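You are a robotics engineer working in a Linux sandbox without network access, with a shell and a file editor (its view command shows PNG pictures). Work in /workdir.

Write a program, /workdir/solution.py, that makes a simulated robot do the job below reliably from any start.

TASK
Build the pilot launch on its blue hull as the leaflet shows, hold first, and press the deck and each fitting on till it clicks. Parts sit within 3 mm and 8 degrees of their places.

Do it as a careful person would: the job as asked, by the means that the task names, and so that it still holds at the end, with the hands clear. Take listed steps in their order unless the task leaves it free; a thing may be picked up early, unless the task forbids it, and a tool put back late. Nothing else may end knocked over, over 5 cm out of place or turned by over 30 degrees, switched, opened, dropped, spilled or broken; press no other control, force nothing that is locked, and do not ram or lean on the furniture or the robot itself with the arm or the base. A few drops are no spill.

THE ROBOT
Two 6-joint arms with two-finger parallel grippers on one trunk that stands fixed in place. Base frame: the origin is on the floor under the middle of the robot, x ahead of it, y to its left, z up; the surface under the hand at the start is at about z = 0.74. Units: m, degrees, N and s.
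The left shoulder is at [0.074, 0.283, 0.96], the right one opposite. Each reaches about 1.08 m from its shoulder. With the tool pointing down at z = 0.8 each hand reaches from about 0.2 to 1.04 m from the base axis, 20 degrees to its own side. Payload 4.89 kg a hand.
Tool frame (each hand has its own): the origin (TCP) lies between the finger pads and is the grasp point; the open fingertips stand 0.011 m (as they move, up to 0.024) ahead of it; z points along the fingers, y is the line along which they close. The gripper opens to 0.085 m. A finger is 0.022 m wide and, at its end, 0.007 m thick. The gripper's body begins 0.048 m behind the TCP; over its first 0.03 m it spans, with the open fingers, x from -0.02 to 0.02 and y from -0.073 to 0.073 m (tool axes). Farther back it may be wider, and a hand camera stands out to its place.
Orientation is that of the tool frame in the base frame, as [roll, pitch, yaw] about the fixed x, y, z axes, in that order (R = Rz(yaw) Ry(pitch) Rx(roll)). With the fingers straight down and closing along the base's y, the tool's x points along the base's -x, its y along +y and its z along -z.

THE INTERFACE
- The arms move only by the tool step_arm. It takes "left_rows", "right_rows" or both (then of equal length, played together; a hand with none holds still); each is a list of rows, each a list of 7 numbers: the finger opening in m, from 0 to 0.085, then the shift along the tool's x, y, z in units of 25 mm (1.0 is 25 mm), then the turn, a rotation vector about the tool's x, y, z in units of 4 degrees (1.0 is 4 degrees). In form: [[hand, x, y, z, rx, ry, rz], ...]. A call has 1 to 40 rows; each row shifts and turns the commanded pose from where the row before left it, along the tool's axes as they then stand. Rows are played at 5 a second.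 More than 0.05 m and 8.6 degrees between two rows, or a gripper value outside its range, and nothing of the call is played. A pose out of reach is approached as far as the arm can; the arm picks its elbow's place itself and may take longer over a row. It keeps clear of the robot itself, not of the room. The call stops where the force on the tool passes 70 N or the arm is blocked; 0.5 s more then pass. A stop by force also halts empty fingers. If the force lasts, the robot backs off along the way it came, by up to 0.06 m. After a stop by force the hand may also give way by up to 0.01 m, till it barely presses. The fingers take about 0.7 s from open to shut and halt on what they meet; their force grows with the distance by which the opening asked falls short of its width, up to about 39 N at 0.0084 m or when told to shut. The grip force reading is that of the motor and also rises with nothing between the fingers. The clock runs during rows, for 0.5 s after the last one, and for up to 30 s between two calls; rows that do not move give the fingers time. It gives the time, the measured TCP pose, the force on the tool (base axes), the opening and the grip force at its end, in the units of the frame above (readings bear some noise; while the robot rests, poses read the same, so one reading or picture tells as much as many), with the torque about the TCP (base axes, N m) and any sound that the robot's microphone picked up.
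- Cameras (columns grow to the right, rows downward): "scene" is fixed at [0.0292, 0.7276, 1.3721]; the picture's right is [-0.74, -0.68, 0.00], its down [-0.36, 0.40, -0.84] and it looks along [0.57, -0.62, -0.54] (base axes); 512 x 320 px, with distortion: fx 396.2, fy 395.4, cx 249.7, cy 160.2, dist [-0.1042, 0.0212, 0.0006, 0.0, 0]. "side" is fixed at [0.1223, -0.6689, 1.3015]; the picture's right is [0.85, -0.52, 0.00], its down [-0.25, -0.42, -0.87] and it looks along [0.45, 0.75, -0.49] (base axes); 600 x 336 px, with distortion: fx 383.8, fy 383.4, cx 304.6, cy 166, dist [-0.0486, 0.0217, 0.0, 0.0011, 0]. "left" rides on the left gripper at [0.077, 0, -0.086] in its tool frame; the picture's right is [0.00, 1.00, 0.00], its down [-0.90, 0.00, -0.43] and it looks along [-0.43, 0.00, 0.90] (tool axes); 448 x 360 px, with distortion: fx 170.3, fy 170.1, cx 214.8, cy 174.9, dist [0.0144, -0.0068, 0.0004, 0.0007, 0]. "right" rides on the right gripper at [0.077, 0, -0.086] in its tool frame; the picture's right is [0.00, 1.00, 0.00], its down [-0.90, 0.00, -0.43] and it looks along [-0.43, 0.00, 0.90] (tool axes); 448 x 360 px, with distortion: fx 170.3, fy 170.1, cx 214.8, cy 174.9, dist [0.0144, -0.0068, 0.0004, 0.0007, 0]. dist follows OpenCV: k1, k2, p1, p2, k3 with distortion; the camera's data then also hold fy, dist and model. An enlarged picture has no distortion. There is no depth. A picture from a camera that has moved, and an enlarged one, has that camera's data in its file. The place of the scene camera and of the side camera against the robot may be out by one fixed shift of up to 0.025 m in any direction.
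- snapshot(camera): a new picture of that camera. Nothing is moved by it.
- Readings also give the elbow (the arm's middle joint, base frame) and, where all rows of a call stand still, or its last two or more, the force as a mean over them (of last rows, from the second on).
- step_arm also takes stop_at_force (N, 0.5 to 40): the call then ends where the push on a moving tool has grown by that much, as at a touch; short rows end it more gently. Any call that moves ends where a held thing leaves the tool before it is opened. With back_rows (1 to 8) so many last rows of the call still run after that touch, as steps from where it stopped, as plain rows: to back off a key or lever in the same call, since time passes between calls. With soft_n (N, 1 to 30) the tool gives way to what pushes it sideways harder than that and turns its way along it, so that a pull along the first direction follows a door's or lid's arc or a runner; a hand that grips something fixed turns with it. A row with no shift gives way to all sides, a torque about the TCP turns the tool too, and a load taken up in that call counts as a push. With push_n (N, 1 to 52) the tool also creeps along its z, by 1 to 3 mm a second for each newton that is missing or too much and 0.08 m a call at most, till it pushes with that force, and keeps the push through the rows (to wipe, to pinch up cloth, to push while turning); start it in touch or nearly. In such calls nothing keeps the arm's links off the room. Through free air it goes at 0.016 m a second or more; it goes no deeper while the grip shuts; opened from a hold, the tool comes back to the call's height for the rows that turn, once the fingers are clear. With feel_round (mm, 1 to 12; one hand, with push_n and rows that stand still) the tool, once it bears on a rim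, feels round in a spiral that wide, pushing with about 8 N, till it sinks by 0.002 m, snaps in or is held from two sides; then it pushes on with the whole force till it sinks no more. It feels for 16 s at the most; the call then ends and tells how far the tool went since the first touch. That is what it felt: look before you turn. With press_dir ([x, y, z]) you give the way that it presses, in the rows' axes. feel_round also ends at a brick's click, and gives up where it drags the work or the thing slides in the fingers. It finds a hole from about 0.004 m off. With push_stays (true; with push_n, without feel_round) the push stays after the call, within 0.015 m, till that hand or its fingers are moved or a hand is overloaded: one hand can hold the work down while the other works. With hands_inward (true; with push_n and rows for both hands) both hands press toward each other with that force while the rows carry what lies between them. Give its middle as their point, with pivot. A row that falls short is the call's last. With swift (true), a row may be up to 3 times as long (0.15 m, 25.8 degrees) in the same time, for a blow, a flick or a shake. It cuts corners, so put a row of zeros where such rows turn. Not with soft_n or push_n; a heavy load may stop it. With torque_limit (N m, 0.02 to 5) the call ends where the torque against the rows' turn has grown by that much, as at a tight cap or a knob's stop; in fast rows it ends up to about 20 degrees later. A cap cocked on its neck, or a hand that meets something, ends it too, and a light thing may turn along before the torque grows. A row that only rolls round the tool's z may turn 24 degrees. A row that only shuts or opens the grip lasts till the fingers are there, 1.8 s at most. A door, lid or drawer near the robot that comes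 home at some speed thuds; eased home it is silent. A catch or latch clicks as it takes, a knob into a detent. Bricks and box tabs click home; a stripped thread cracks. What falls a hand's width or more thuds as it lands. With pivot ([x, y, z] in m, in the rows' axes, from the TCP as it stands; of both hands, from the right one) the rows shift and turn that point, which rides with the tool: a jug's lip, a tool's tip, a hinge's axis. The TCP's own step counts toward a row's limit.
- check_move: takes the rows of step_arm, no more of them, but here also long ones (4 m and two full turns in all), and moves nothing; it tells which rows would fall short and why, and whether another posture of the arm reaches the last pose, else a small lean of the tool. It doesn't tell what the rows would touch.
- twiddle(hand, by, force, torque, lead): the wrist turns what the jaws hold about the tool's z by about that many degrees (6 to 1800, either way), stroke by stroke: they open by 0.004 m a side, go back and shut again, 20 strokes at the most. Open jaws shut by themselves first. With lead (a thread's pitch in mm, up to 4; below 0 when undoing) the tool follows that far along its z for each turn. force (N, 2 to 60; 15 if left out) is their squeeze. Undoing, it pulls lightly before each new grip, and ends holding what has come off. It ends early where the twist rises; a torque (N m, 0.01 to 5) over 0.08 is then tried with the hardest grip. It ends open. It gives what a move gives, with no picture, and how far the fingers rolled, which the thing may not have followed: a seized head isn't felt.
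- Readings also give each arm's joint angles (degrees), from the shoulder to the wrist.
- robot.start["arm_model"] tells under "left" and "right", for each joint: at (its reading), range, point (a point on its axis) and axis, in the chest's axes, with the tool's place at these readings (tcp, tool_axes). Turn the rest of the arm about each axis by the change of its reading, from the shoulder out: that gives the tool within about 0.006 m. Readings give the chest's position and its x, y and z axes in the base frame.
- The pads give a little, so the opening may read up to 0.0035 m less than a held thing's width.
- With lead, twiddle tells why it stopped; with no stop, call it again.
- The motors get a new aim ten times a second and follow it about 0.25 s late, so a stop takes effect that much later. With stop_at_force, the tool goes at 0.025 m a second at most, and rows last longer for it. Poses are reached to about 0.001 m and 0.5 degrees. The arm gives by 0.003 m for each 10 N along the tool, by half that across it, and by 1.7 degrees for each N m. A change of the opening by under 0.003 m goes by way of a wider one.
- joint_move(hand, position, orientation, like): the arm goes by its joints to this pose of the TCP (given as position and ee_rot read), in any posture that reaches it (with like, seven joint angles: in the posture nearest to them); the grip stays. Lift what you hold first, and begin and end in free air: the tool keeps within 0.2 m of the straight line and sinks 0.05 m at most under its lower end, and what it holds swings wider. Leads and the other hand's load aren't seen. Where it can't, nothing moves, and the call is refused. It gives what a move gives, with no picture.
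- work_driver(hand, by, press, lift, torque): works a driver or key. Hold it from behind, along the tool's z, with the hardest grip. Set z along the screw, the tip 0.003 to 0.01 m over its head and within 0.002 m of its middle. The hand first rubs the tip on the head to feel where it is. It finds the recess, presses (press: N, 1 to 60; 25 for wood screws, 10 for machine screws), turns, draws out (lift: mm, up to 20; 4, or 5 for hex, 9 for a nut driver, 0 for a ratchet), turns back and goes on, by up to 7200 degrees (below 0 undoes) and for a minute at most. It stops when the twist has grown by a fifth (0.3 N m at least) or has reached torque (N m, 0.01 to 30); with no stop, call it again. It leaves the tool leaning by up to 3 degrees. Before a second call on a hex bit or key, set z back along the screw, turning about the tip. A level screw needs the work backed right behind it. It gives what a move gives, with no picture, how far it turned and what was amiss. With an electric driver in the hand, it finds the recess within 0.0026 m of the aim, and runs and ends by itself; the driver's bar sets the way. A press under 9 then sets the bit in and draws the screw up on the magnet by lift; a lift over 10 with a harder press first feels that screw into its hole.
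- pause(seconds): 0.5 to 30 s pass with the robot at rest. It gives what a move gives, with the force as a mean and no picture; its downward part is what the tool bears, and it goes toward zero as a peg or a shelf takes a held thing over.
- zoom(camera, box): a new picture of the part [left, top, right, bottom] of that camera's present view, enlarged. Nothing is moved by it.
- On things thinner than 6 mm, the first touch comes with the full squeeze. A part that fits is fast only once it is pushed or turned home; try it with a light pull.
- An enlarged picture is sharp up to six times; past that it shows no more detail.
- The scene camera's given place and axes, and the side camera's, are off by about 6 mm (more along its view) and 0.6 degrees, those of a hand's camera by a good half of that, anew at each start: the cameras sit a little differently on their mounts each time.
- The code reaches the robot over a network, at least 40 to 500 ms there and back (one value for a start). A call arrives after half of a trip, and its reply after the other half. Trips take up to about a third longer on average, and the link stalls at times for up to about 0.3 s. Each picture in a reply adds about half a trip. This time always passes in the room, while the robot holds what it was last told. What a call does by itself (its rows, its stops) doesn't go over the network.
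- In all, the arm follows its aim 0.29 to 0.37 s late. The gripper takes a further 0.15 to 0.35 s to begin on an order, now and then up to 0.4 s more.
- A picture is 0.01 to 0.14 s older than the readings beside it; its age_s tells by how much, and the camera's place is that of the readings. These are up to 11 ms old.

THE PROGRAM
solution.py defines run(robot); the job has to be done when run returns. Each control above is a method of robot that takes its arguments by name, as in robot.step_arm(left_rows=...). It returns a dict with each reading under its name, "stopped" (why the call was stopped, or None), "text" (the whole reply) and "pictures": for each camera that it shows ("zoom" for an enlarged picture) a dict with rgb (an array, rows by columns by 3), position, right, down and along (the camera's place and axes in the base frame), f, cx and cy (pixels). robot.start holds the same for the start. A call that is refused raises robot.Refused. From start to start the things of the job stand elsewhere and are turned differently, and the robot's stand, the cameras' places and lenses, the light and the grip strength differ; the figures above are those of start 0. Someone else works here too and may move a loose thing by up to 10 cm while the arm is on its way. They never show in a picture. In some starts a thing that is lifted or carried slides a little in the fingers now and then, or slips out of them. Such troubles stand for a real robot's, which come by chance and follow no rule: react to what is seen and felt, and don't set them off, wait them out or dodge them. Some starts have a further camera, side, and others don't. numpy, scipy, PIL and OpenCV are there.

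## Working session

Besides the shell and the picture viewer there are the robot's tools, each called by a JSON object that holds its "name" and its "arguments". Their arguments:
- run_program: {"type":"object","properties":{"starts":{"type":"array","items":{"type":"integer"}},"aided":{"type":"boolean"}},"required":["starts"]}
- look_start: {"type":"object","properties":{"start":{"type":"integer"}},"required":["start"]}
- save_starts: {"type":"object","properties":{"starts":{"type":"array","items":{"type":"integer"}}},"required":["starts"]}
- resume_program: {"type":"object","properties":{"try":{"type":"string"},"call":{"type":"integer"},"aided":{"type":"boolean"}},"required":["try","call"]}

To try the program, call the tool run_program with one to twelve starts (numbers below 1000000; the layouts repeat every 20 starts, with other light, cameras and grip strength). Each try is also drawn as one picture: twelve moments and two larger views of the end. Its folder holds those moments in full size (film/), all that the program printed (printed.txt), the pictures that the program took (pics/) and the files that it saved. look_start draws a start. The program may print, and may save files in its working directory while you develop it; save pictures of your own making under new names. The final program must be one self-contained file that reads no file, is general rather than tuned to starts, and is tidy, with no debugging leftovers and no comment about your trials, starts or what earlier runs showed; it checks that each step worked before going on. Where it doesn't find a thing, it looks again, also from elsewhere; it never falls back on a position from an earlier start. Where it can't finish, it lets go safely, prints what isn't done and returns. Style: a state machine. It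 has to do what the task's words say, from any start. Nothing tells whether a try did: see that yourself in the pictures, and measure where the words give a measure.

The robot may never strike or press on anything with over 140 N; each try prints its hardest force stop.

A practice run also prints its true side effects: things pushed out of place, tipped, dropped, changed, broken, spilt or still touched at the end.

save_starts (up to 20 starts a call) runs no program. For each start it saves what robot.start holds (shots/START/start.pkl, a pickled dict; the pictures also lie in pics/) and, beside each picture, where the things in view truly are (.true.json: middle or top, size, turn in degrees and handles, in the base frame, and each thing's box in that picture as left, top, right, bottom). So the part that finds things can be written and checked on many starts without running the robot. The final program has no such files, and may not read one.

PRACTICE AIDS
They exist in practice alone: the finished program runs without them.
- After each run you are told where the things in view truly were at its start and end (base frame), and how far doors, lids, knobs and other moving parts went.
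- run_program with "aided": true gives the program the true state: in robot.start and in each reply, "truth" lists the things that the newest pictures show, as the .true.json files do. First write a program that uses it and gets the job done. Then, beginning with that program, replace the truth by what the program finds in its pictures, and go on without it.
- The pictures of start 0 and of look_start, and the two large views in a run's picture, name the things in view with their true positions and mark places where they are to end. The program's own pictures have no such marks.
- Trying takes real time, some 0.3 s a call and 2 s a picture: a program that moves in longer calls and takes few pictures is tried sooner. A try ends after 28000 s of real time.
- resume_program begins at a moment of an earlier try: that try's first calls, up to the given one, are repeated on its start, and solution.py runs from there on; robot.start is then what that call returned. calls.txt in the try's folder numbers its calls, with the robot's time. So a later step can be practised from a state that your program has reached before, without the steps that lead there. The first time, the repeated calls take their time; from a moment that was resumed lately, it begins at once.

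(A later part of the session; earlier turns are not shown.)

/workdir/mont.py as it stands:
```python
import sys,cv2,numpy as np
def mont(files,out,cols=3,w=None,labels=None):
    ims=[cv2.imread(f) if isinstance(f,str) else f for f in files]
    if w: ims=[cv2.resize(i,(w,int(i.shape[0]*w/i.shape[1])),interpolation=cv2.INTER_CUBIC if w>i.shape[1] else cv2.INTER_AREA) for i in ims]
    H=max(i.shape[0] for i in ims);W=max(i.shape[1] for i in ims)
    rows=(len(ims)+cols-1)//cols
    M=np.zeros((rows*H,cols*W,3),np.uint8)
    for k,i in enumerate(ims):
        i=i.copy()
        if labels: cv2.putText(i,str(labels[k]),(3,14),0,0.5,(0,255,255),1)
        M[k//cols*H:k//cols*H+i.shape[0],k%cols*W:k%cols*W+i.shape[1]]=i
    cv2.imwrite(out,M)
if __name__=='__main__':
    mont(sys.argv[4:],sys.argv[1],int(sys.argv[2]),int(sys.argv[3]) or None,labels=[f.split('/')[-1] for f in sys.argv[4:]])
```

```bash
cd /workdir && cat src/i_find.py src/j_fit.py
```

```text
# ---------------------------------------------------------------- finding parts by their colours

@dataclass(eq=False)
class Thing:
    """A part where it was last seen, how much it looked like its kind, and tool poses that failed to take it."""
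    kind: Kind
    frame: np.ndarray
    likeness: float = 1.0
    failed_picks: list = field(default_factory=list)

    @property
    def body(self):
        return self.kind.shape, self.frame

    @property
    def middle(self):
        return carry(self.frame, self.kind.shape.middle)

    @property
    def bottom(self):
        return carry(self.frame, self.kind.shape.corners)[:, 2].min()

    @property
    def height(self):
        return np.ptp(self.kind.shape.corners @ self.frame[2, :3])

    @property
    def upright(self):
        return self.frame[2, 2] > 0.99

    @property
    def on_end(self):
        """Whether it stands upright or upside down."""
        return abs(self.frame[2, 2]) > 0.99

    @property
    def has_yaw(self):
        return bool(self.kind.period) or not self.on_end

    def reversed(self):
        """The same thing with its ends changed over."""
        pivot = carry(self.frame, self.kind.shape.solids[0].corners.mean(0)) if self.upright else self.middle
        return Thing(self.kind, turned_about(self.frame, pivot, 180 * UP))

    def overlaps(self, other):
        """Whether both rest at one level, the middle of either within the other."""
        offset = (other.middle - self.middle) * (1, 1, 0)
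        return abs(self.bottom - other.bottom) < 0.008 and any(
            (np.abs(offset @ thing.frame[:3, :3]) < (thing.kind.shape.high - thing.kind.shape.low) / 2 + 4 * MM).all()
            for thing in (self, other))

    def carries(self, other):
        """Whether the other stands on this thing or on something that this thing carries."""
        shape, foot = self.kind.shape, carry(inverse(self.frame), other.frame[:3, 3])
        return foot[2] > MM and ((shape.low < foot) & (foot < shape.high))[:2].all()

    def sits_on(self, seat):
        """Whether it stands square on this seat, pressed home or not."""
        offset, period = inverse(seat) @ self.frame, self.kind.period
        square = self.upright and (not period or abs(wrap(yaw_of(offset), period)) < 8)
        return square and np.hypot(*offset[:2, 3]) < 0.0035 and -0.003 < offset[2, 3] < 0.009


def rests(kind):
    """The ways of lying that make a part look different, upright first. A plain block may lean on a rim."""
    sides = [(0, 90, 0), (90, 0, 0), (0, -90, 0), (-90, 0, 0)][:max(1, kind.period // 90)]
    lengthwise = np.eye(3)[np.argmax(kind.shape.high - kind.shape.low)]
    others = [30 * lengthwise, 60 * lengthwise] if kind.plain else [(180, 0, 0)]
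    return [turn(vector) for vector in [(0, 0, 0), *sides, *others]]


def at_middle(kind, rotation, place, likeness):
    return Thing(kind, pose(place - rotation @ kind.shape.middle, rotation), float(likeness))


def rest_height(shape, rest):
    return -((shape.corners - shape.middle) @ rest[2]).min()


def rest_yaws(kind, rest, step):
    """The yaws at which a part that rests in this way looks different."""
    return np.arange(0, (kind.period or 1) if abs(rest[2, 2]) > 0.9 else 360, step)


def breadth(shape, rotation):
    return np.sqrt(np.prod(np.ptp(shape.corners @ rotation[:2].T, axis=0)))


@lru_cache(maxsize=8000)
def template(shape, direction):
    """Points of the shape and of a ring round it as seen from this direction; tones and weights of the former."""
    direction = unit(np.array(direction, float))
    index = shape.face(shape.middle + 0.3 * direction)
    tones = np.array([TONE_NUMBER[solid.tone] for solid in shape.solids], np.uint8)[shape.skin_owner]
    chosen, weights = [], []
    for tone in np.unique(tones[index]):
        members = index[tones[index] == tone]
        sample = members[np.linspace(0, len(members) - 1, min(len(members), 45)).astype(int)]
        facing = shape.skin_normal[sample] @ direction
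        chosen.append(sample)
        weights.append(facing * (len(members) * facing.mean()) ** 0.75 / facing.sum())
    chosen, weights = np.concatenate(chosen), np.concatenate(weights)
    axes = np.linalg.svd(direction[None])[2][1:]
    flat = (shape.corners - shape.middle) @ axes.T
    border = flat[ConvexHull(flat).vertices]
    border = np.vstack([border, border[:1]])
    run = np.concatenate([[0], np.cumsum(np.linalg.norm(np.diff(border, axis=0), axis=1))])
    ring = np.column_stack([np.interp(np.linspace(0, run[-1], 36, endpoint=False), run, b) for b in border.T])
    ring += 3.5 * MM * unit(np.roll(ring, -1, 0) - np.roll(ring, 1, 0)) @ np.array([[0, -1.0], [1.0, 0]])
    points = np.vstack([shape.skin[chosen] - shape.middle, ring @ axes]).astype(np.float32)
    return points, tones[chosen], (weights / weights.sum()).astype(np.float32)


def likeness(pictures, shape, rotation, places):
    """How much the pictures look like the shape, so turned, with its middle at each of these places."""
    seen, toned, known, ring_seen, ring_known = np.mean([one.tally(shape, rotation, places) for one in pictures], 0)
    least_seen = 0.75 if len(pictures) == 1 else 0.5
    return (toned - 0.85 * known) / np.maximum(seen, least_seen) * (ring_known + 2) / (ring_seen + 4)


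def share_in_tone(pictures, thing):
    """How much of the thing has its right tone in the pictures, whatever else is known to be there."""
    seen, toned, *_ = np.mean([one.tally(thing.kind.shape, thing.frame[:3, :3], thing.middle[None])
                               for one in pictures], 0)
    return toned[0] / max(seen[0], 0.6)


def outdoes(pictures, rival, thing):
    """Whether the pictures clearly have the rival's tones rather than the thing's, where the two would differ."""
    gains = []
    for colours in pictures:
        theirs, ours = colours.tones_with(rival), colours.tones_with(thing)
        differ = cv2.erode(np.uint8(theirs != ours), np.ones((3, 3))) > 0
        numbers = colours.numbers[differ]
        gains.extend(TONE_TABLE[theirs[differ], numbers] / 255 - TONE_TABLE[ours[differ], numbers] / 255)
    return np.sum(gains) > 0.1 * (len(gains) + 100)


class Colours:
    """The colours of one view, and how far the table and the known bodies account for each of them."""

    def __init__(self, view, tint):
        self.view = view
        self.numbers = palette_numbers(view.rgb, tint)
        self.depths, self.tones = view.paint(view.bodies)
        self.depths[[0, -1]] = self.depths[:, [0, -1]] = 0
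        self.known = np.max([TONE_TABLE[tone][self.numbers] * cv2.dilate(np.uint8(self.tones == tone), np.ones((7, 7)))
                             for tone in np.unique(self.tones)], 0) / np.float32(255)

    def tones_with(self, thing):
        depths, tones = self.view.paint([thing.body])
        return np.where(depths < self.depths + 3 * MM, tones, self.tones)

    def tally(self, shape, rotation, places):
        """For each place: the shape's share that is seen, in tone, and known too; its ring's points seen, and known."""
        view, axes = self.view, self.view.frame[:3, :3]
        direction = unit(view.eye - places.mean(0)) @ rotation
        points, tones, weights = template(shape, tuple(np.round(direction * 9).astype(int).tolist()))
        local = np.float32((places - view.eye) @ axes)[:, None] + points @ np.float32(rotation.T @ axes)
        scale = np.float32(view.f) / np.maximum(local[..., 2], np.float32(0.01))
        columns = (local[..., 0] * scale + np.float32(view.centre[0] + 0.5)).astype(int).clip(0, view.size[0] - 1)
        rows = (local[..., 1] * scale + np.float32(view.centre[1] + 0.5)).astype(int).clip(0, view.size[1] - 1)
        body, ring = np.s_[:, :len(tones)], np.s_[:, len(tones):]
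        seen = local[..., 2] < self.depths[rows, columns] + 3 * MM
        known = self.known[rows, columns] * seen
        toned = TONE_TABLE[tones, self.numbers[rows[body], columns[body]]] * seen[body] / np.float32(255)
        return (seen[body] @ weights, toned @ weights, toned * known[body] @ weights,
                seen[ring].sum(1), known[ring].sum(1))

    def blots(self, shape, rest, most):
        """Pixels round which there is an unexplained blot with the shape's size and share of tones."""
        view = self.view
        per_metre = view.f / ((view.on_level(view.size / 2, TABLE + 0.012) - view.eye) @ view.frame[:3, 2])
        width = 0.3 * breadth(shape, rest) * per_metre
        step = max(1, int(width / 2.5))
        numbers, strange = self.numbers[::step, ::step], (1 - self.known[::step, ::step]) / np.float32(255)
        _, tones, weights = template(shape, tuple(np.round(rest[2] * 9).astype(int).tolist()))
        shares = np.bincount(tones, weights)
        maps = {tone: TONE_TABLE[tone][numbers] * strange for tone in np.flatnonzero(shares)}
        near = [cv2.GaussianBlur(image, (0, 0), width / step) for image in maps.values()]
        blot = sum(shares[tone] * np.tanh(image / shares[tone]) for tone, image in zip(maps, near))
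        blot -= 0.6 * cv2.GaussianBlur(np.max(list(maps.values()), 0), (0, 0), 2.5 * width / step)
        rows, columns = np.nonzero((blot == ndimage.maximum_filter(blot, 5)) & (blot > 0.14))
        return np.column_stack([columns, rows])[np.argsort(-blot[rows, columns])[:most]] * step

    def best_pose(self, kind, rest, place):
        """The pose near this place of the middle, resting as given, that looks most like the picture."""
        shape = kind.shape
        yaws = rest_yaws(kind, rest, 10 if shape.radius > 0.06 else 15)
        step, swing = max(breadth(shape, rest) / 8, shape.radius / 8, 2.5 * MM), 6
        for half in (3, 2, 1, 1):
            places = place + step * lattice(half, half, 0)
            scores = np.array([likeness([self], shape, turn([0, 0, yaw]) @ rest, places) for yaw in yaws])
            i, j = np.unravel_index(scores.argmax(), scores.shape)
            yaw, place, step = yaws[i], places[j], step / 2
            if scores[i, j] < 0.2:
                break
            yaws, swing = yaw + np.array([0, -swing, swing])[:len(yaws)], swing / 2
        return at_middle(kind, turn([0, 0, yaw]) @ rest, place, scores[i, j])

    def candidates(self, kind, rest, relief):
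        """What might be a part of this kind that rests in this way on anything in the relief."""
        return [self.best_pose(kind, rest, place) for pixel in self.blots(kind.shape, rest, 3 + len(kind.seats))
                for place in relief.landings(self.view, pixel, rest_height(kind.shape, rest))]


def sort_out(candidates, wanted, hull, least):
    """The likeliest things that don't overlap, no more of a kind than is wanted. Those far off the hull come last."""
    def odds(thing):
        outside = max(0, np.abs(thing.middle - hull[:3, 3]).max() - 0.46)
        return thing.likeness * thing.kind.shape.radius ** 0.1 / (1 + 12 * outside)

    wanted, chosen = list(wanted), []
    for thing in sorted(candidates, key=odds, reverse=True):
        if thing.likeness > least and thing.kind in wanted and not any(map(thing.overlaps, chosen)):
            wanted.remove(thing.kind)
            chosen.append(thing)
    return chosen


def polish(pictures, thing, swings):
    """The pose near the thing's, at any height and turned by these swings in turn, that looks most like all views."""
    shape, rotation, place = thing.kind.shape, thing.frame[:3, :3], thing.middle
    step = max(shape.radius / 8, 3 * MM)
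    for swing in swings:
        places = place + step * lattice(2, 2, 2)
        rotations = [rotation] + [turn(swing * axis) @ rotation for axis in (*np.eye(3), *-np.eye(3)) if swing]
        scores = np.array([likeness(pictures, shape, one, places) for one in rotations])
        i, j = np.unravel_index(scores.argmax(), scores.shape)
        rotation, place, step = rotations[i], places[j], 0.6 * step
    return at_middle(thing.kind, rotation, place, scores[i, j])


# ---------------------------------------------------------------- measuring parts by their edges

@dataclass
class Match:
    """A thing, and the share of its outline that lies on edges of the pictures."""
    thing: Thing
    met: float = 0.0

    def worth(self, pictures):
        thing = self.thing
        colouring = likeness(pictures, thing.kind.shape, thing.frame[:3, :3], thing.middle[None])[0]
        return self.met + 1.5 * colouring - 0.08 * max(0, (TABLE - thing.bottom) / MM - 1.5)


def surroundings(thing, margin):
    return carry(thing.frame, box_corners(thing.kind.shape.low - margin, thing.kind.shape.high + margin))


def pixels_per_mm(view, thing):
    return MM * view.f / np.linalg.norm(view.eye - thing.middle)


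def edge_grain(view, blur):
    """How strongly the picture changes across, diagonally and down, each from 0 to 1."""
    across, down = (cv2.Sobel(view.smooth, -1, dx, 1 - dx, ksize=1) / 2 for dx in (1, 0))
    grain = np.dstack([(a * b).sum(2) for a, b in ((across, across), (across, down), (down, down))])
    return cv2.GaussianBlur(grain / (grain[..., :1] + grain[..., 2:] + 0.03 ** 2), (0, 0), blur)


def sample(image, view, points):
    return cv2.remap(image, view.project(points).astype(np.float32), None, cv2.INTER_LINEAR)


def scan_edges(views, thing, yaws, shifts, blur, most):
    """For each yaw, the thing so shifted that its outline runs best along the views' edges; the best of them first.

    The edges are blurred by so many mm, and so many points of the outline are used at most.
    """
    grains, found = [edge_grain(view, blur * pixels_per_mm(view, thing)) for view in views], []
    for yaw in yaws:
        frame, scores = turned_about(thing.frame, thing.middle, yaw * UP), np.zeros(len(shifts))
        for view, grain in zip(views, grains):
            outline = view.outline(thing.kind.shape, frame, whole=len(views) > 1)
            points, _, normals, lengths = (part[::1 + len(part) // most] for part in outline)
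            if len(points) >= 8:
                weights = normals[:, [0, 0, 1]] * normals[:, [0, 1, 1]] * (1, 2, 1) * lengths[:, None] / lengths.sum()
                scores += (sample(grain, view, points + shifts[:, None]) * weights).sum((1, 2))
        found.append((-scores.max(), Thing(thing.kind, shifted(frame, shifts[scores.argmax()]))))
    return [thing for _, thing in sorted(found, key=by_cost)]


def fit_edges(views, thing, spread, reaches=(0.9, 0.6, 0.4, 0.3, 0.3)):
    """Shifts the thing and turns it about its middle, within the spread, till its outline lies on the views' edges."""
    total, spread, pivot = np.zeros(6), np.array(spread, float) + 1e-7, pose(thing.middle)
    held, per_mm = inverse(pivot) @ thing.frame, np.mean([pixels_per_mm(view, thing) for view in views])
    for reach in reaches:
        moved = pivot @ twist(total)
        measures = [view.measure(thing.kind.shape, moved @ held, max(reach * per_mm, 1.2)) for view in views]
        points, pulls, offsets, clear, lengths = map(np.concatenate, zip(*measures))
        if len(points) < 8 * len(views):
            return Match(thing)
        total += robust_step(leverage(points, pulls, moved), offsets, clear * lengths / 10,
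                             max(0.7 * reach * per_mm, 1), spread, total)
    met = np.average((np.abs(offsets) < max(0.4 * per_mm, 1)) * np.minimum(2 * clear, 1), weights=lengths)
    return Match(Thing(thing.kind, pivot @ twist(total) @ held), met)


def fit_resting(view, thing, reach):
    """Place and yaw of a part that keeps its height and tilt, no point of it farther than reach from the thing's."""
    steps = np.arange(-reach, reach + 1e-9, 0.7 * MM)
    seed, *_ = scan_edges([view], thing, np.degrees(steps / thing.kind.shape.radius) if thing.has_yaw else [0],
                          np.array([(x, y, 0) for x in steps for y in steps]), 0.25, 160)
    return fit_edges([view], seed, (0.002, 0.002, 0, 0, 0, 4 * thing.has_yaw))


def pinpoint(view, tint, thing):
    """The thing's pose as a close view shows it near where it was last seen; None if it is gone."""
    colours, seeds = Colours(view, tint), [thing]
    if thing.upright:
        seeds.append(colours.best_pose(thing.kind, thing.frame[:3, :3], thing.middle))
    match = max((fit_resting(view, seed, 0.006) for seed in seeds), key=lambda match: match.met)
    if thing.upright and thing.kind.period == 360:
        rival = fit_resting(view, match.thing.reversed(), 0.002)
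        match = rival if outdoes([colours], rival.thing, match.thing) else match
    shown = match.met > 0.4 and share_in_tone([colours], match.thing) > min(0.3, 1 - match.met)
    return match.thing.frame if shown else None


def shows_print(view, thing):
    """Whether the view has the fine edges of print along the middle of the thing's top."""
    strip = carry(thing.frame, np.linspace((-0.015, 0, 0), (0.015, 0, 0), 30) + thing.kind.shape.high * UP)
    grain = sample(edge_grain(view, pixels_per_mm(view, thing)), view, strip[None])[0, :, ::2].sum(1)
    return unit(view.eye - strip[15]) @ thing.frame[:3, 2] > 0.2 and np.mean(grain * view.shows(strip)) > 0.25


def top_told(views, block):
    """The plain block with its top where the print is, if it has any, and otherwise as far up as can be."""
    twin = at_middle(block.kind, block.frame[:3, :3] @ turn([180, 0, 0]), block.middle, 1)
    lower, upper = sorted((block, twin), key=lambda thing: thing.frame[2, 2])
    return lower if block.kind.printed and not any(shows_print(view, upper) for view in views) else upper


def settle(views, match):
    """Stands a part that is all but on end exactly so; rolls a round one till its y is level."""
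    kind = match.thing.kind
    thing = match.thing = top_told(views, match.thing) if kind.plain else match.thing
    if thing.on_end:
        flip = 0 if thing.upright else 180
        place = thing.middle - UP * (thing.middle[2] - kind.shape.middle[2] - TABLE) * (thing.bottom < TABLE + 0.003)
        thing = at_middle(kind, turn([0, 0, yaw_of(thing.frame)]) @ turn([flip, 0, 0]), place, 1)
        return fit_edges(views, thing, (0.002, 0.002, 0.002 * (thing.bottom > TABLE + MM), 0, 0, 4 * thing.has_yaw))
    if not kind.period:
        thing.frame = thing.frame @ pose(yaw=np.degrees(np.arctan2(thing.frame[2, 1], thing.frame[2, 0])))
    return match


def seeds_by_colour(pictures, kind, rest, relief):
    found = [polish(pictures, thing, [0]) for colours in pictures
             for thing in colours.candidates(kind, rest, relief) if thing.likeness > 0.15]
    if not found:
        return []
    best = polish(pictures, max(found, key=lambda thing: thing.likeness), [0, 0, 0])
    seeds = [best, best.reversed()][:1 + (kind.period == 360 or not best.on_end)]
    return seeds + [polish(pictures, seed, (25, 18, 12, 8, 5)) for seed in seeds]


def seeds_by_edges(views, guess, rest, relief):
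    """Poses round the guess that its edges suggest, for a part that has the colour of what it lies on."""
    kind, places = guess.kind, guess.middle + 3 * MM * lattice(12, 12, 0)
    places[:, 2] = relief.under(places) + rest_height(kind.shape, rest)
    shifts = (places + 3 * MM * lattice(0, 0, 2)[:, None]).reshape(-1, 3) - guess.middle
    return scan_edges(views, at_middle(kind, rest, guess.middle, 1), rest_yaws(kind, rest, 12), shifts, 1.2, 50)[:2]


def locate(views, tint, guess, relief):
    """The part of the guess's kind that views from all round show, however it lies; None if they show none."""
    pictures, seeds = [Colours(view, tint) for view in views], [guess]
    for rest in rests(guess.kind):
        seeds += seeds_by_colour(pictures, guess.kind, rest, relief) + seeds_by_edges(views, guess, rest, relief)
    matches = [fit_edges(views, seed, (0.003,) * 3 + (10,) * 3, (2, 1.5, 1.2, 0.9, 0.6, 0.4, 0.3, 0.3))
               for seed in seeds]
    ranking = sorted(((-match.worth(pictures) - 0.05 * match.thing.upright, match) for match in matches), key=by_cost)
    least, best = ranking[0]
    for cost, rival in ranking[1:]:
        if cost < least + 0.15 and rival.met > 0.45 and outdoes(pictures, rival.thing, best.thing):
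            best = rival
    best = settle(views, best)
    shown = best.worth(pictures) > 0.8 + 3 * max(0, 0.45 - best.met) and share_in_tone(pictures, best.thing) > 0.4
    return best.thing if shown else None


def is_there(views, tint, thing):
    match = fit_edges(views, thing, (0.002, 0.002, 0, 0, 0, 4), (2, 1.2, 0.6, 0.4, 0.3))
    return match.met > 0.45 and share_in_tone([Colours(view, tint) for view in views], match.thing) > 0.4


def slide_between(before, after, thing):
    """How far a held thing, given as the first view shows it, has slid down by the second; how well both agree."""
    points, _, normals, _ = before.outline(thing.kind.shape, thing.frame)
    if len(points) < 8:
        return 0.0, 0.0
    across = normals @ before.frame[:3, :2].T
    band = np.vstack([points + offset * across for offset in np.linspace(-1.5, 1.5, 11) * MM])[None]
    slides = np.arange(-3, 12, 0.25) * MM
    moved = carry(after.tool @ inverse(before.tool), band) - slides[:, None, None] * UP
    then, now = (sample(edge_grain(view, 0.15 * pixels_per_mm(before, thing)), view, place)[..., ::2].sum(-1)
                 for view, place in ((before, band), (after, moved)))
    agreement = unit(now - now.mean(1, keepdims=True)) @ unit(then[0] - then.mean())
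    best = (agreement - 0.01 * np.abs(slides) / MM).argmax()
    return slides[best], agreement[best]
```

```bash
cd /workdir && cat src/c_parts.py; cat lib.py | head -70; cat t32.py; ls runs/020_start5 runs/020_start5/pics | head -30
```

```text
# ---------------------------------------------------------------- the kit, in mm, x towards the bow

@dataclass(eq=False)
class Grip:
    """Where fingers take a part: closing direction (0 is across), width, place along x, band of heights."""
    angle: float
    width: float
    low: float
    high: float
    x: float = 0.0


@dataclass(eq=False)
class Kind:
    """A kind of part: shape, seats on the hull, the yaw after which it looks the same (0 if round), grips.

    A part that can't always be pressed on the middle of its top has ledges: x, opening and height of the fingertips.
    A printed one is told from its upside-down self only by the print on its top.
    """
    name: str
    shape: Shape
    seats: list
    period: float
    grips: list
    clicks: bool = True
    ledges: list = None
    printed: bool = False

    @property
    def plain(self):
        return len(self.shape.solids) == 1


def both_sides(make):
    return [make(side) for side in (-1, 1)]


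KIT = [
    Kind("trim weight", Shape([block(18, 34, 0, 16, "lead", fillet=1)]),
         [(78, 0, 36)], 180, [Grip(0, 34, 7.5, 16), Grip(90, 18, 7.5, 16)], clicks=False),
    Kind("battery", Shape([cushion(56, 30, 20, 4.3, "green")], creases=False),
         [(29, 0, 36)], 180, [Grip(0, 30, 8, 17), Grip(90, 56, 8, 17)], clicks=False, printed=True),
    Kind("motor", Shape([block(30, 23.5, 0, 20, "steel", fillet=4.5), block(4, 24, 0, 20.5, "red", x=16, fillet=1.5),
                         block(3, 20.5, 0, 20, "steel", x=-15.5, fillet=1.5),
                         turned([(3.8, -26.5), (3.8, -17)], "brass", z=11, axis="x")]),
         [(-29, 0, 36)], 360, [Grip(0, 24, 8, 17)], clicks=False),
    Kind("servo", Shape([block(26, 14, 0, 22, "blue", fillet=0.8), turned([(6.5, 25), (6.5, 27)], "white")]),
         [(-77, 0, 36)], 180, [Grip(0, 14, 8.5, 22), Grip(90, 26, 8.5, 22)], clicks=False),
    Kind("deck", Shape([block(202, 88, 0, 10, "plank", fillet=2), block(82, 48, 10, 16, "grey", x=40, chamfer=1.4),
                        block(40, 38, 10, 30, "white", x=-40, fillet=1.5), peg(6, 30, 37, x=-40),
                        block(10, 20, 10, 16, "grey", x=-84, chamfer=1.4)], spacing=2.5),
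         [(0, 0, 70)], 360, [Grip(90, 40, 13, 30, x=-40), Grip(0, 38, 13, 30, x=-34)],
         ledges=[(6, 0, 16), (-66, 54, 10)]),
    Kind("bollard", Shape([turned([(6.5, 0), (6.5, 16)], "dark"), turned([(8, 16), (8, 18), (6, 20)], "dark")]),
         [(x, y, 70) for x in (-147, 125) for y in (-35, 35)], 0, [Grip(0, 16, 4, 19)]),
    Kind("winch", Shape([block(20, 30, 0, 10.5, "dark", fillet=0.8),
                         *both_sides(lambda side: block(16, 3, 10.5, 26, "dark", y=13.5 * side, fillet=0.8)),
                         turned([(5.1, -12), (5.1, 12)], "brass", z=17.5, axis="y")]),
         [(152, 0, 70)], 180, [Grip(0, 30, 4, 24), Grip(90, 20, 3, 10)], ledges=[(0, 20, 26)]),
    Kind("towing post", Shape([turned([(10, 0), (10, 9), (7.5, 12.6)], "brass"),
                               turned([(7.5, 12.6), (7.5, 21)], "brass"),
                               turned([(7.5, 21), (10, 23.5), (10, 25), (8, 26)], "brass")]),
         [(-127, 0, 70)], 0, [Grip(0, 20, 3, 25)]),
    Kind("life raft", Shape([block(15.5, 26, 0, 11, "dark", fillet=0.8),
                             turned([(9, -16), (9, 16)], "white", z=17, axis="y", fillet=1),
                             *both_sides(lambda side: turned([(9.2, -0.8), (9.2, 0.8)], "orange", y=8 * side, z=17,
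                                                             axis="y"))]),
         [(-84, 0, 80)], 180, [Grip(0, 32, 7, 24), Grip(90, 18, 7, 20)]),
    Kind("cabin", Shape([block(88, 54, 0, 26, "white", fillet=2), block(46, 40, 26, 32, "grey", x=12, chamfer=1.4),
                         peg(3, 26, 33, x=-31)], spacing=2),
         [(40, 0, 80)], 360, [Grip(0, 54, 8, 25, x) for x in (0, 22, -22)], ledges=[(0, 0, 32), (-36, 30, 26)]),
    Kind("smoke stack", Shape([turned([(13, 0), (13, 16.5)], "red"), turned([(13, 16.5), (13, 22)], "white"),
                               turned([(13, 22), (13, 26)], "red"), turned([(13, 26), (13, 34)], "dark")]),
         [(-40, 0, 100)], 0, [Grip(0, 26, 8, 32)]),
    Kind("vent", Shape([turned([(6.5, 0), (6.5, 13)], "green"),
                        turned([(6.5, 13), (9, 15), (9, 18), (5.2, 21)], "green")]),
         [(9, 0, 106)], 0, [Grip(0, 18, 4, 19)]),
    Kind("wheelhouse", Shape([block(52, 46, 0, 27, "orange", fillet=2), block(47, 41, 27, 33, "grey", chamfer=1.4),
                              *[block(0.4, 12, 13, 23, "glass", x=26, y=y) for y in (-14, 0, 14)],
                              *[block(12, 0.4, 13, 23, "glass", x=x, y=y) for x in (2, 16) for y in (-23, 23)]]),
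         [(52, 0, 106)], 360, [Grip(0, 46, 6, 26), Grip(90, 52, 8, 26)]),
    Kind("roof", Shape([block(56, 50, 0, 10, "white", fillet=3), peg(3, 10, 17, x=-14), peg(4.5, 10, 17, x=14),
                        block(5, 44, 7, 9, "dark", x=30.5)]),
         [(52, 0, 133)], 360, [Grip(0, 50, 2, 10, x) for x in (0, 12, -12)], ledges=[(0, 32, 10), (6, 32, 10)]),
    Kind("radar dome", Shape([turned([(9.8, 0), (11, 6)], "white"), turned([(11, 6), (11, 8)], "blue"),
                              turned([(11, 8), (11, 12), (9, 16), (5, 18)], "white")]),
         [(66, 0, 143)], 0, [Grip(0, 22, 2.5, 13)]),
    Kind("mast", Shape([turned([(7.5, 0), (7.5, 16)], "yellow"), turned([(2.9, 16), (2.9, 57)], "yellow"),
                        turned([(4.25, 36), (4.25, 41)], "red"), turned([(4.25, 46), (4.25, 51)], "white")]),
         [(38, 0, 143)], 0, [Grip(0, 15, 3, 16)]),
]

HALF_BEAM = [(-165, 52.1), (-150, 54.1), (-130, 56.3), (-120, 57.2), (-100, 58.5), (-80, 59.5), (-60, 60.1),
             (0, 60.3), (60, 60.2), (70, 59.7), (80, 58.9), (90, 57.4), (100, 55.1), (110, 52.3), (120, 48.9),
             (130, 44.7), (140, 40.0), (150, 34.7), (160, 28.5), (170, 21.3), (180, 13.3), (194.6, 0.6)]


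def hull_pieces(levels, tone):
    """Stern, bow and both sides round the open hold. Each level has a height and a share of the length and beam."""
    def rim(aft, fore, sides):
        xs = [aft, *[x for x, _ in HALF_BEAM if aft < x < fore], fore]
        return [(x + (length - 1) * (x - np.clip(x, -98, 98)), side * beam * np.interp(x, *np.transpose(HALF_BEAM)), z)
                for x in xs for side in sides for z, length, beam in levels]

    def flank(side):
        return Solid(rim(-98, 98, [side]) + [(x, 41 * side, z) for x in (-98, 98) for z, _, _ in levels], tone)

    return [Solid(rim(-165, -98, (-1, 1)), tone), Solid(rim(98, 194.6, (-1, 1)), tone), *both_sides(flank)]


STUDS = [block(14, 24, 70, 76, "grey", x=152, chamfer=1.4), peg(4.4, 70, 77, x=-127),
         *[peg(2.9, 70, 77, x, y) for x in (-147, 125) for y in (-35, 35)]]
HULL_MARKS = Shape([Solid([(x, side * y, z) for x, y in HALF_BEAM for side in (-1, 1) for z in (69.98, 70)], "mint"),
                    block(196, 82, 70, 76, "grey", chamfer=1.4), *STUDS], creases=False)
HULL = Shape([*hull_pieces([(69.9, 1, 1), (70, 1, 1)], "mint"), *STUDS,
              *hull_pieces([(16, 0.6, 0.8), (69.9, 1.04, 1.05)], "navy"), block(196, 82, 16, 42.5, "hold"),
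              *both_sides(lambda side: block(196, 0.5, 42, 76, "hold", y=41.3 * side)),
              *both_sides(lambda side: block(0.5, 82, 42, 76, "hold", x=97.7 * side)),
              block(320, 136, 0, 10, "plank", x=7), *[block(14, 136, 10, 36, "dark", x=x) for x in (-137, 0, 95)]],
             spacing=2)


import glob,pickle,sys,os
_here=os.path.dirname(os.path.abspath(__file__))
exec(compile(''.join(open(f).read() for f in sorted(glob.glob(_here+'/src/[a-y]_*.py'))),'SRC','exec'))
np.set_printoptions(precision=4,suppress=True,linewidth=160)
from mont import mont
def draw(view,items,scale=2,crop=None):
    im=cv2.resize(np.ascontiguousarray(view.rgb[:,:,::-1]),None,fx=scale,fy=scale,interpolation=cv2.INTER_CUBIC)
    allp=[]
    for shape,frame in items:
        _,px,_,_=view.outline(shape,frame)
        for p in px:
            q=(p+.5)*scale-.5;cv2.circle(im,(int(round(q[0])),int(round(q[1]))),1 if scale>1 else 0,(255,0,255),-1);allp.append(q)
    if crop and allp:
        c=((np.min(allp,0)+np.max(allp,0))/2).astype(int)
        im=cv2.getRectSubPix(im,(crop,crop),(float(c[0]),float(c[1])))
    return im
def dataset(start):
    f=sorted(glob.glob(f'{_here}/runs/01[012]_start{start}/data.pkl'))[-1]
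    cal=pickle.load(open(_here+'/cal2.pkl','rb')) if os.path.exists(_here+'/cal2.pkl') else {}
    hull,out=pickle.load(open(f,'rb'));V=[]
    for tag,h,pic,tool,gap in out:
        v=View(pic,tool,cal[start][1][HANDS.index(h)] if start in cal else np.eye(4),[(gripper(gap),tool)]);v.tag=tag;v.hand=h;V.append(v)
    return (cal[start][0] if start in cal else hull),V
def bgr(v):return np.ascontiguousarray(v.rgb[:,:,::-1])

import json
NAMES={'steering servo':'servo','launch motor':'motor','launch battery':'battery','trim weight':'trim weight','main deck':'deck','deck bollard':'bollard','towing post':'towing post','anchor winch':'winch','launch cabin':'cabin','life raft':'life raft','mushroom vent':'vent','smoke stack':'smoke stack','wheelhouse':'wheelhouse','wheelhouse roof':'roof'}
K={k.name:k for k in KIT}
STARTS=(0,2,5,6,7,10,13,15,17,19)
def truth(s):
    T={}
    for f in glob.glob(f'{_here}/shots/{s%20}/pics/*.true.json'):
        for t in json.load(open(f))['things']:
            if t['name'] in NAMES:
                k=K[NAMES[t['name']]];F=pose((*t['centre'][:2],TABLE),yaw=t['yaw'])
                T[k.name,tuple(t['centre'])]=(k,F@pose((-k.shape.middle[0],0,0)))
    return list(T.values())

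def stream(f):
    f=open(f,'rb');out=[]
    while True:
        try:out.append(pickle.load(f))
        except Exception:return out
SH={k.name:k.shape for k in KIT};SH['HULL']=HULL;SH['LEAFLET']=LEAFLET
def fits(d,keep=lambda e:True):
    E=[e for e in stream(d+'/fits.pkl') if keep(e)]
    if not E:return []
    L=stream(d+'/log.pkl')
    for e in E:
        vs=[]
        for r in e['views']:
            v=View(L[r['n']][2]['pictures']['zoom'],r['tool'],np.eye(4),[(gripper(r['gap']),r['tool'])]+[(SH[n],f) for n,f in r['bodies']]);v.frame=r['cam'];v.n=r['n'];v.tint=r['tint'];vs.append(v)
        e['views']=vs;e['view']=vs[0] if vs else None;e['k']=K[e['kind']];e['run']=d[5:];e['tint']=vs[0].tint if vs else None
    return E
def cache(fn,keep=lambda e:True):
    E=[e for e in pickle.load(open(_here+'/cache_%s.pkl'%fn,'rb')) if keep(e)]
    for e in E:
        vs=[]
        for r in e['views']:
            v=View(dict(rgb=r['rgb'],f=r['f'],cx=r['centre'][0],cy=r['centre'][1]),r['tool'],np.eye(4),[(gripper(r['gap']),r['tool'])]+[(SH[n],f) for n,f in r['bodies']]);v.frame=r['cam'];v.n=r['n'];v.tint=r['tint'];vs.append(v)
        e['views']=vs;e['view']=vs[0];e['k']=K[e['kind']];e['tint']=vs[0].tint;e['n']=vs[0].n
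    return E
# rank matches of a locate record and draw the best: t32.py run callnumber
from lib import *
d='runs/'+sys.argv[1];ims=[]
for n in map(int,sys.argv[2:]):
    e=fits(d,lambda e:e['fn']=='locate' and e['views'] and n<=e['views'][0]['n']<n+6)[0]
    views=e['views'];tint=e['tint'];guess=Thing(e['k'],e['frame']);relief=Relief(views[0].bodies[1:])
    pictures, seeds = [Colours(view, tint) for view in views], [guess]
    for rest in rests(guess.kind):
        seeds += seeds_by_colour(pictures, guess.kind, rest, relief) + seeds_by_edges(views, guess, rest, relief)
    matches = [fit_edges(views, seed, (0.003,) * 3 + (10,) * 3, (2, 1.5, 1.2, 0.9, 0.6, 0.4, 0.3, 0.3)) for seed in seeds]
    R=sorted(matches,key=lambda m:-m.worth(pictures));print(n,e['kind'],len(views),guess.middle)
    for m in R[:5]:print('  %.2f met %.2f tone %.2f'%(m.worth(pictures),m.met,share_in_tone(pictures,m.thing)),(m.thing.middle*1e3).round(1),m.thing.frame[2,:3].round(2),'bottom %.1f'%((m.thing.bottom-TABLE)*1e3))
    b=settle(views,R[0]);print('  settled %.2f met %.2f tone %.2f'%(b.worth(pictures),b.met,share_in_tone(pictures,b.thing)))
    row=[draw(v,[R[0].thing.body],1) for v in views];ims+=row+[0*row[0]]*(4-len(row))
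mont(ims,'pics/m.png',4)
runs/020_start5:
cal.pkl
calls.txt
end.png
events.txt
film
film.png
fits.pkl
log.pkl
pics
printed.txt
solution.py
states.pkl

runs/020_start5/pics:
000_left.json
000_left.png
000_right.json
000_right.png
000_scene.json
000_scene.png
000_side.json
000_side.png
004_zoom.json
004_zoom.png
005_zoom.json
005_zoom.png
008_zoom.json
008_zoom.png
009_zoom.json
```

View /workdir/runs/020_start5/end.png

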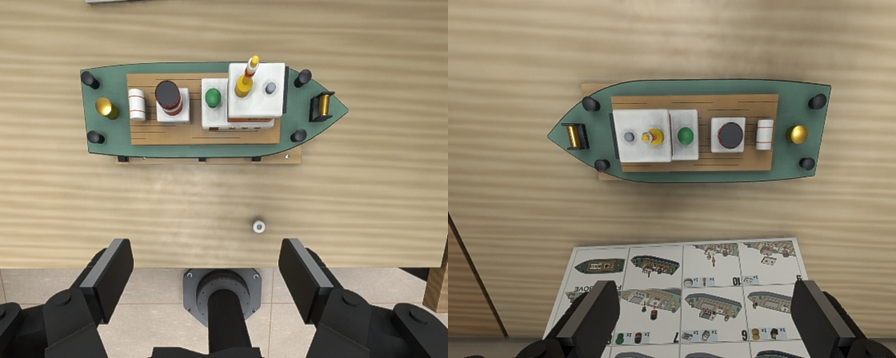

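```bash
cd /workdir && time python3 t32.py 020_start5 1590 1618 1648
```

```text
1590 radar dome 4 [0.916  0.0622 0.749 ]
  2.05 met 0.92 tone 0.83 [913.8  62.  753. ] [0.04 0.04 1.  ] bottom 3.4
  2.05 met 0.91 tone 0.84 [913.8  62.  753. ] [0.04 0.04 1.  ] bottom 3.4
  2.04 met 0.92 tone 0.83 [913.8  62.  753. ] [0.01 0.05 1.  ] bottom 3.5
  1.89 met 0.80 tone 0.81 [914.1  62.2 751.9] [ 0.01 -0.06  1.  ] bottom 2.3
  1.85 met 0.77 tone 0.80 [914.   62.2 749.2] [ 0.04 -0.04 -1.  ] bottom -0.1
  settled 2.02 met 0.89 tone 0.83
1618 radar dome 4 [0.5831 0.0002 0.749 ]
  2.12 met 0.96 tone 0.85 [583.9  -0.7 753. ] [-0.02 -0.01  1.  ] bottom 3.7
  2.11 met 0.95 tone 0.85 [583.9  -0.7 753. ] [-0.02 -0.01  1.  ] bottom 3.7
  2.10 met 0.94 tone 0.85 [583.9  -0.7 753. ] [-0.03 -0.01  1.  ] bottom 3.7
  2.09 met 0.93 tone 0.85 [583.9  -0.7 752.9] [-0.02 -0.01  1.  ] bottom 3.7
  1.99 met 0.88 tone 0.82 [583.9  -0.6 749. ] [-0.01 -0.01 -1.  ] bottom -0.1
  settled 2.14 met 0.96 tone 0.86
1648 radar dome 4 [0.5831 0.0002 0.749 ]
  2.13 met 0.96 tone 0.86 [582.8   0.7 753. ] [-0.01  0.01  1.  ] bottom 3.8
  2.13 met 0.97 tone 0.86 [582.9   0.7 753. ] [-0.01  0.01  1.  ] bottom 3.8
  2.11 met 0.96 tone 0.84 [582.8   0.7 753. ] [-0.    0.01  1.  ] bottom 3.8
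  2.10 met 0.96 tone 0.84 [582.8   0.7 753. ] [-0.    0.01  1.  ] bottom 3.8
  2.01 met 0.89 tone 0.82 [582.9   0.7 749.1] [ 0.01  0.   -1.  ] bottom 0.0
  settled 2.10 met 0.97 tone 0.83
real	0m13.723s
user	0m13.055s
sys	0m0.584s
```

View /workdir/pics/m.png

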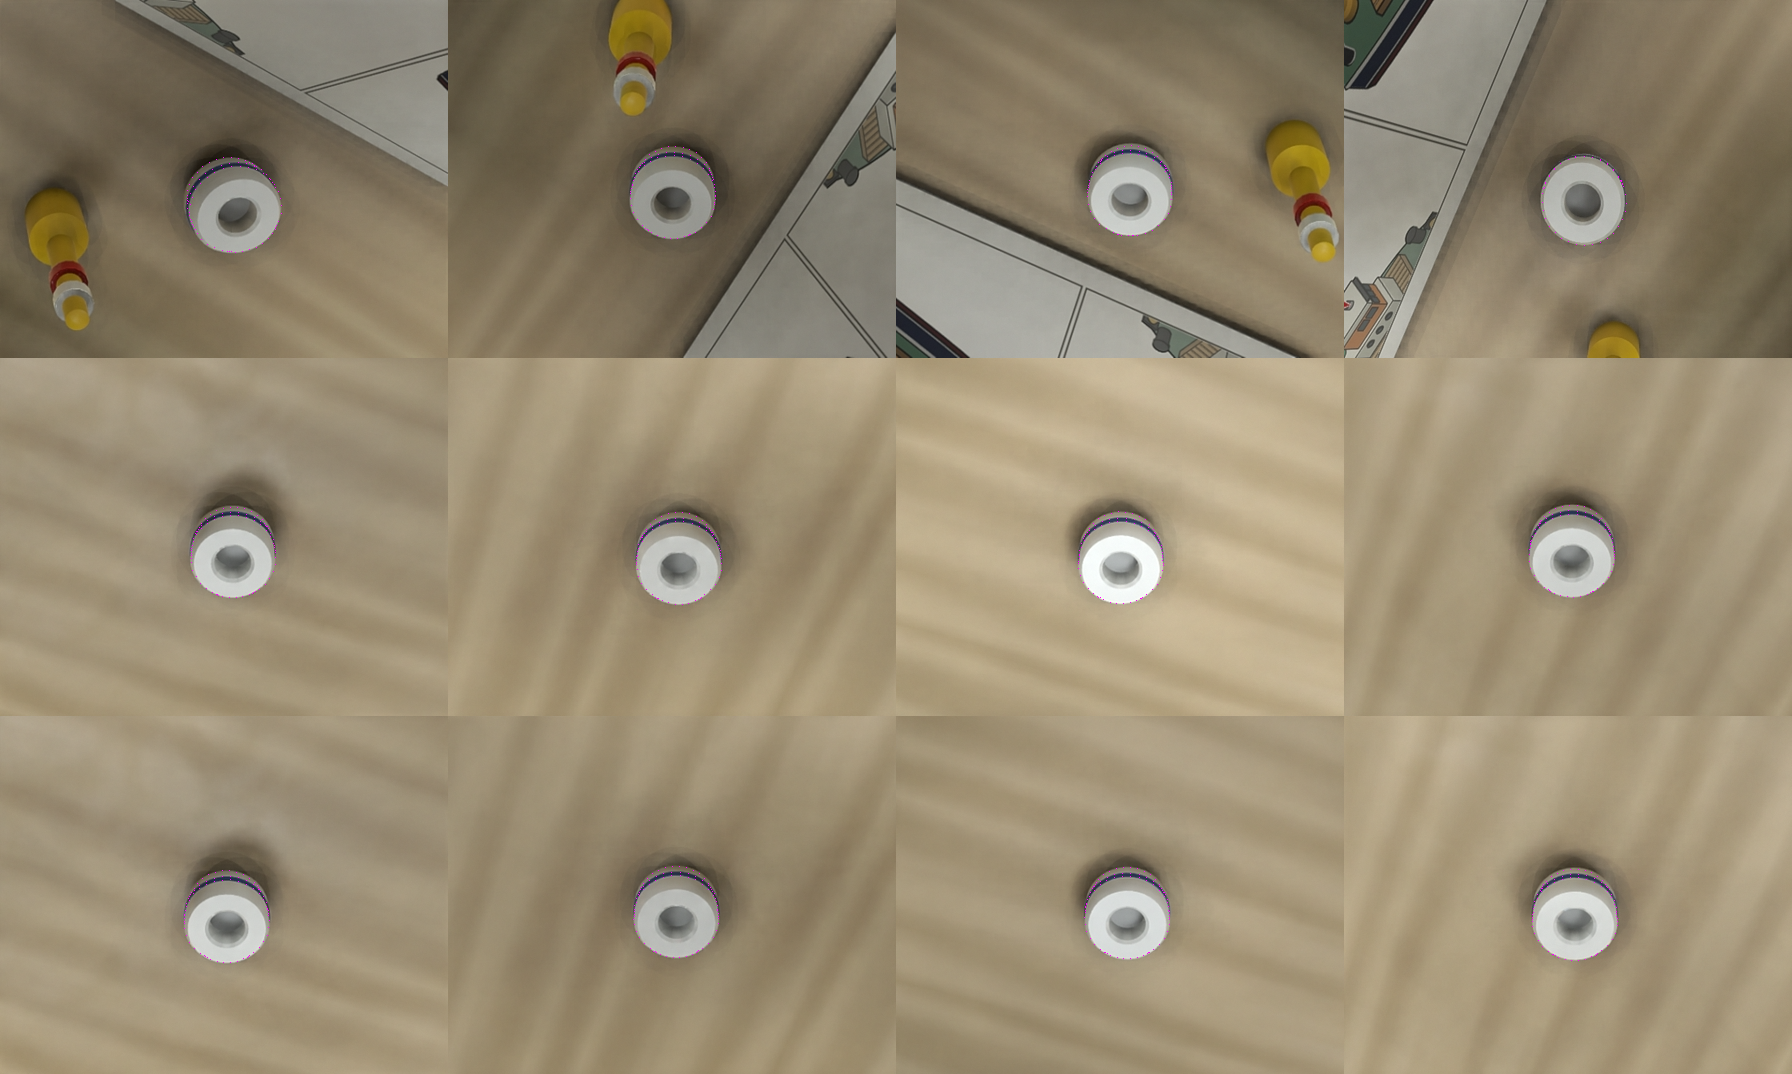

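```bash
cd /workdir && time python3 t32.py 020_start9 293 301 309
```

```text
293 motor 4 [0.6945 0.0442 0.8043]
  0.71 met 0.46 tone 0.56 [692.   67.  789.9] [0.14 0.87 0.47] bottom 33.4
  0.69 met 0.41 tone 0.52 [691.1  66.8 791.9] [0.1  0.03 0.99] bottom 40.1
  0.68 met 0.41 tone 0.54 [691.1  66.9 792. ] [ 0.08 -0.04 -1.  ] bottom 40.8
  0.68 met 0.43 tone 0.54 [690.9  66.9 791.8] [ 0.08  0.97 -0.24] bottom 37.2
  0.63 met 0.37 tone 0.53 [690.2  67.6 791. ] [ 0.1  -0.96  0.25] bottom 36.1
  settled 0.71 met 0.46 tone 0.56
301 motor 4 [0.71   0.0283 0.7863]
  0.78 met 0.48 tone 0.57 [691.2  67.3 792.2] [ 0.21  0.63 -0.75] bottom 35.3
  0.62 met 0.25 tone 0.50 [693.2  61.6 782.3] [ 0.79 -0.43 -0.45] bottom 22.2
  0.60 met 0.32 tone 0.50 [692.4  61.2 781.2] [0.65 0.65 0.4 ] bottom 22.2
  0.59 met 0.30 tone 0.49 [688.3  64.3 789.3] [0.48 0.41 0.77] bottom 31.0
  0.59 met 0.34 tone 0.54 [690.2  67.4 791.4] [-0.    0.99 -0.14] bottom 38.0
  settled 0.78 met 0.48 tone 0.57
309 motor 4 [ 0.7057 -0.005   0.805 ]
  0.64 met 0.24 tone 0.49 [693.6  55.8 783.1] [ 0.8   0.39 -0.46] bottom 22.7
  0.56 met 0.25 tone 0.41 [689.4  57.5 781. ] [ 0.75 -0.49  0.44] bottom 21.9
  0.55 met 0.23 tone 0.40 [691.4  50.7 775.6] [ 0.98 -0.17  0.04] bottom 13.0
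  0.54 met 0.22 tone 0.39 [692.3  49.4 775.9] [ 0.99  0.12 -0.03] bottom 13.3
  0.46 met 0.31 tone 0.75 [710.3  19.7 774.5] [-0.07  0.99  0.13] bottom 19.8
  settled 0.64 met 0.24 tone 0.49
real	0m40.608s
user	0m42.158s
sys	0m1.231s
```

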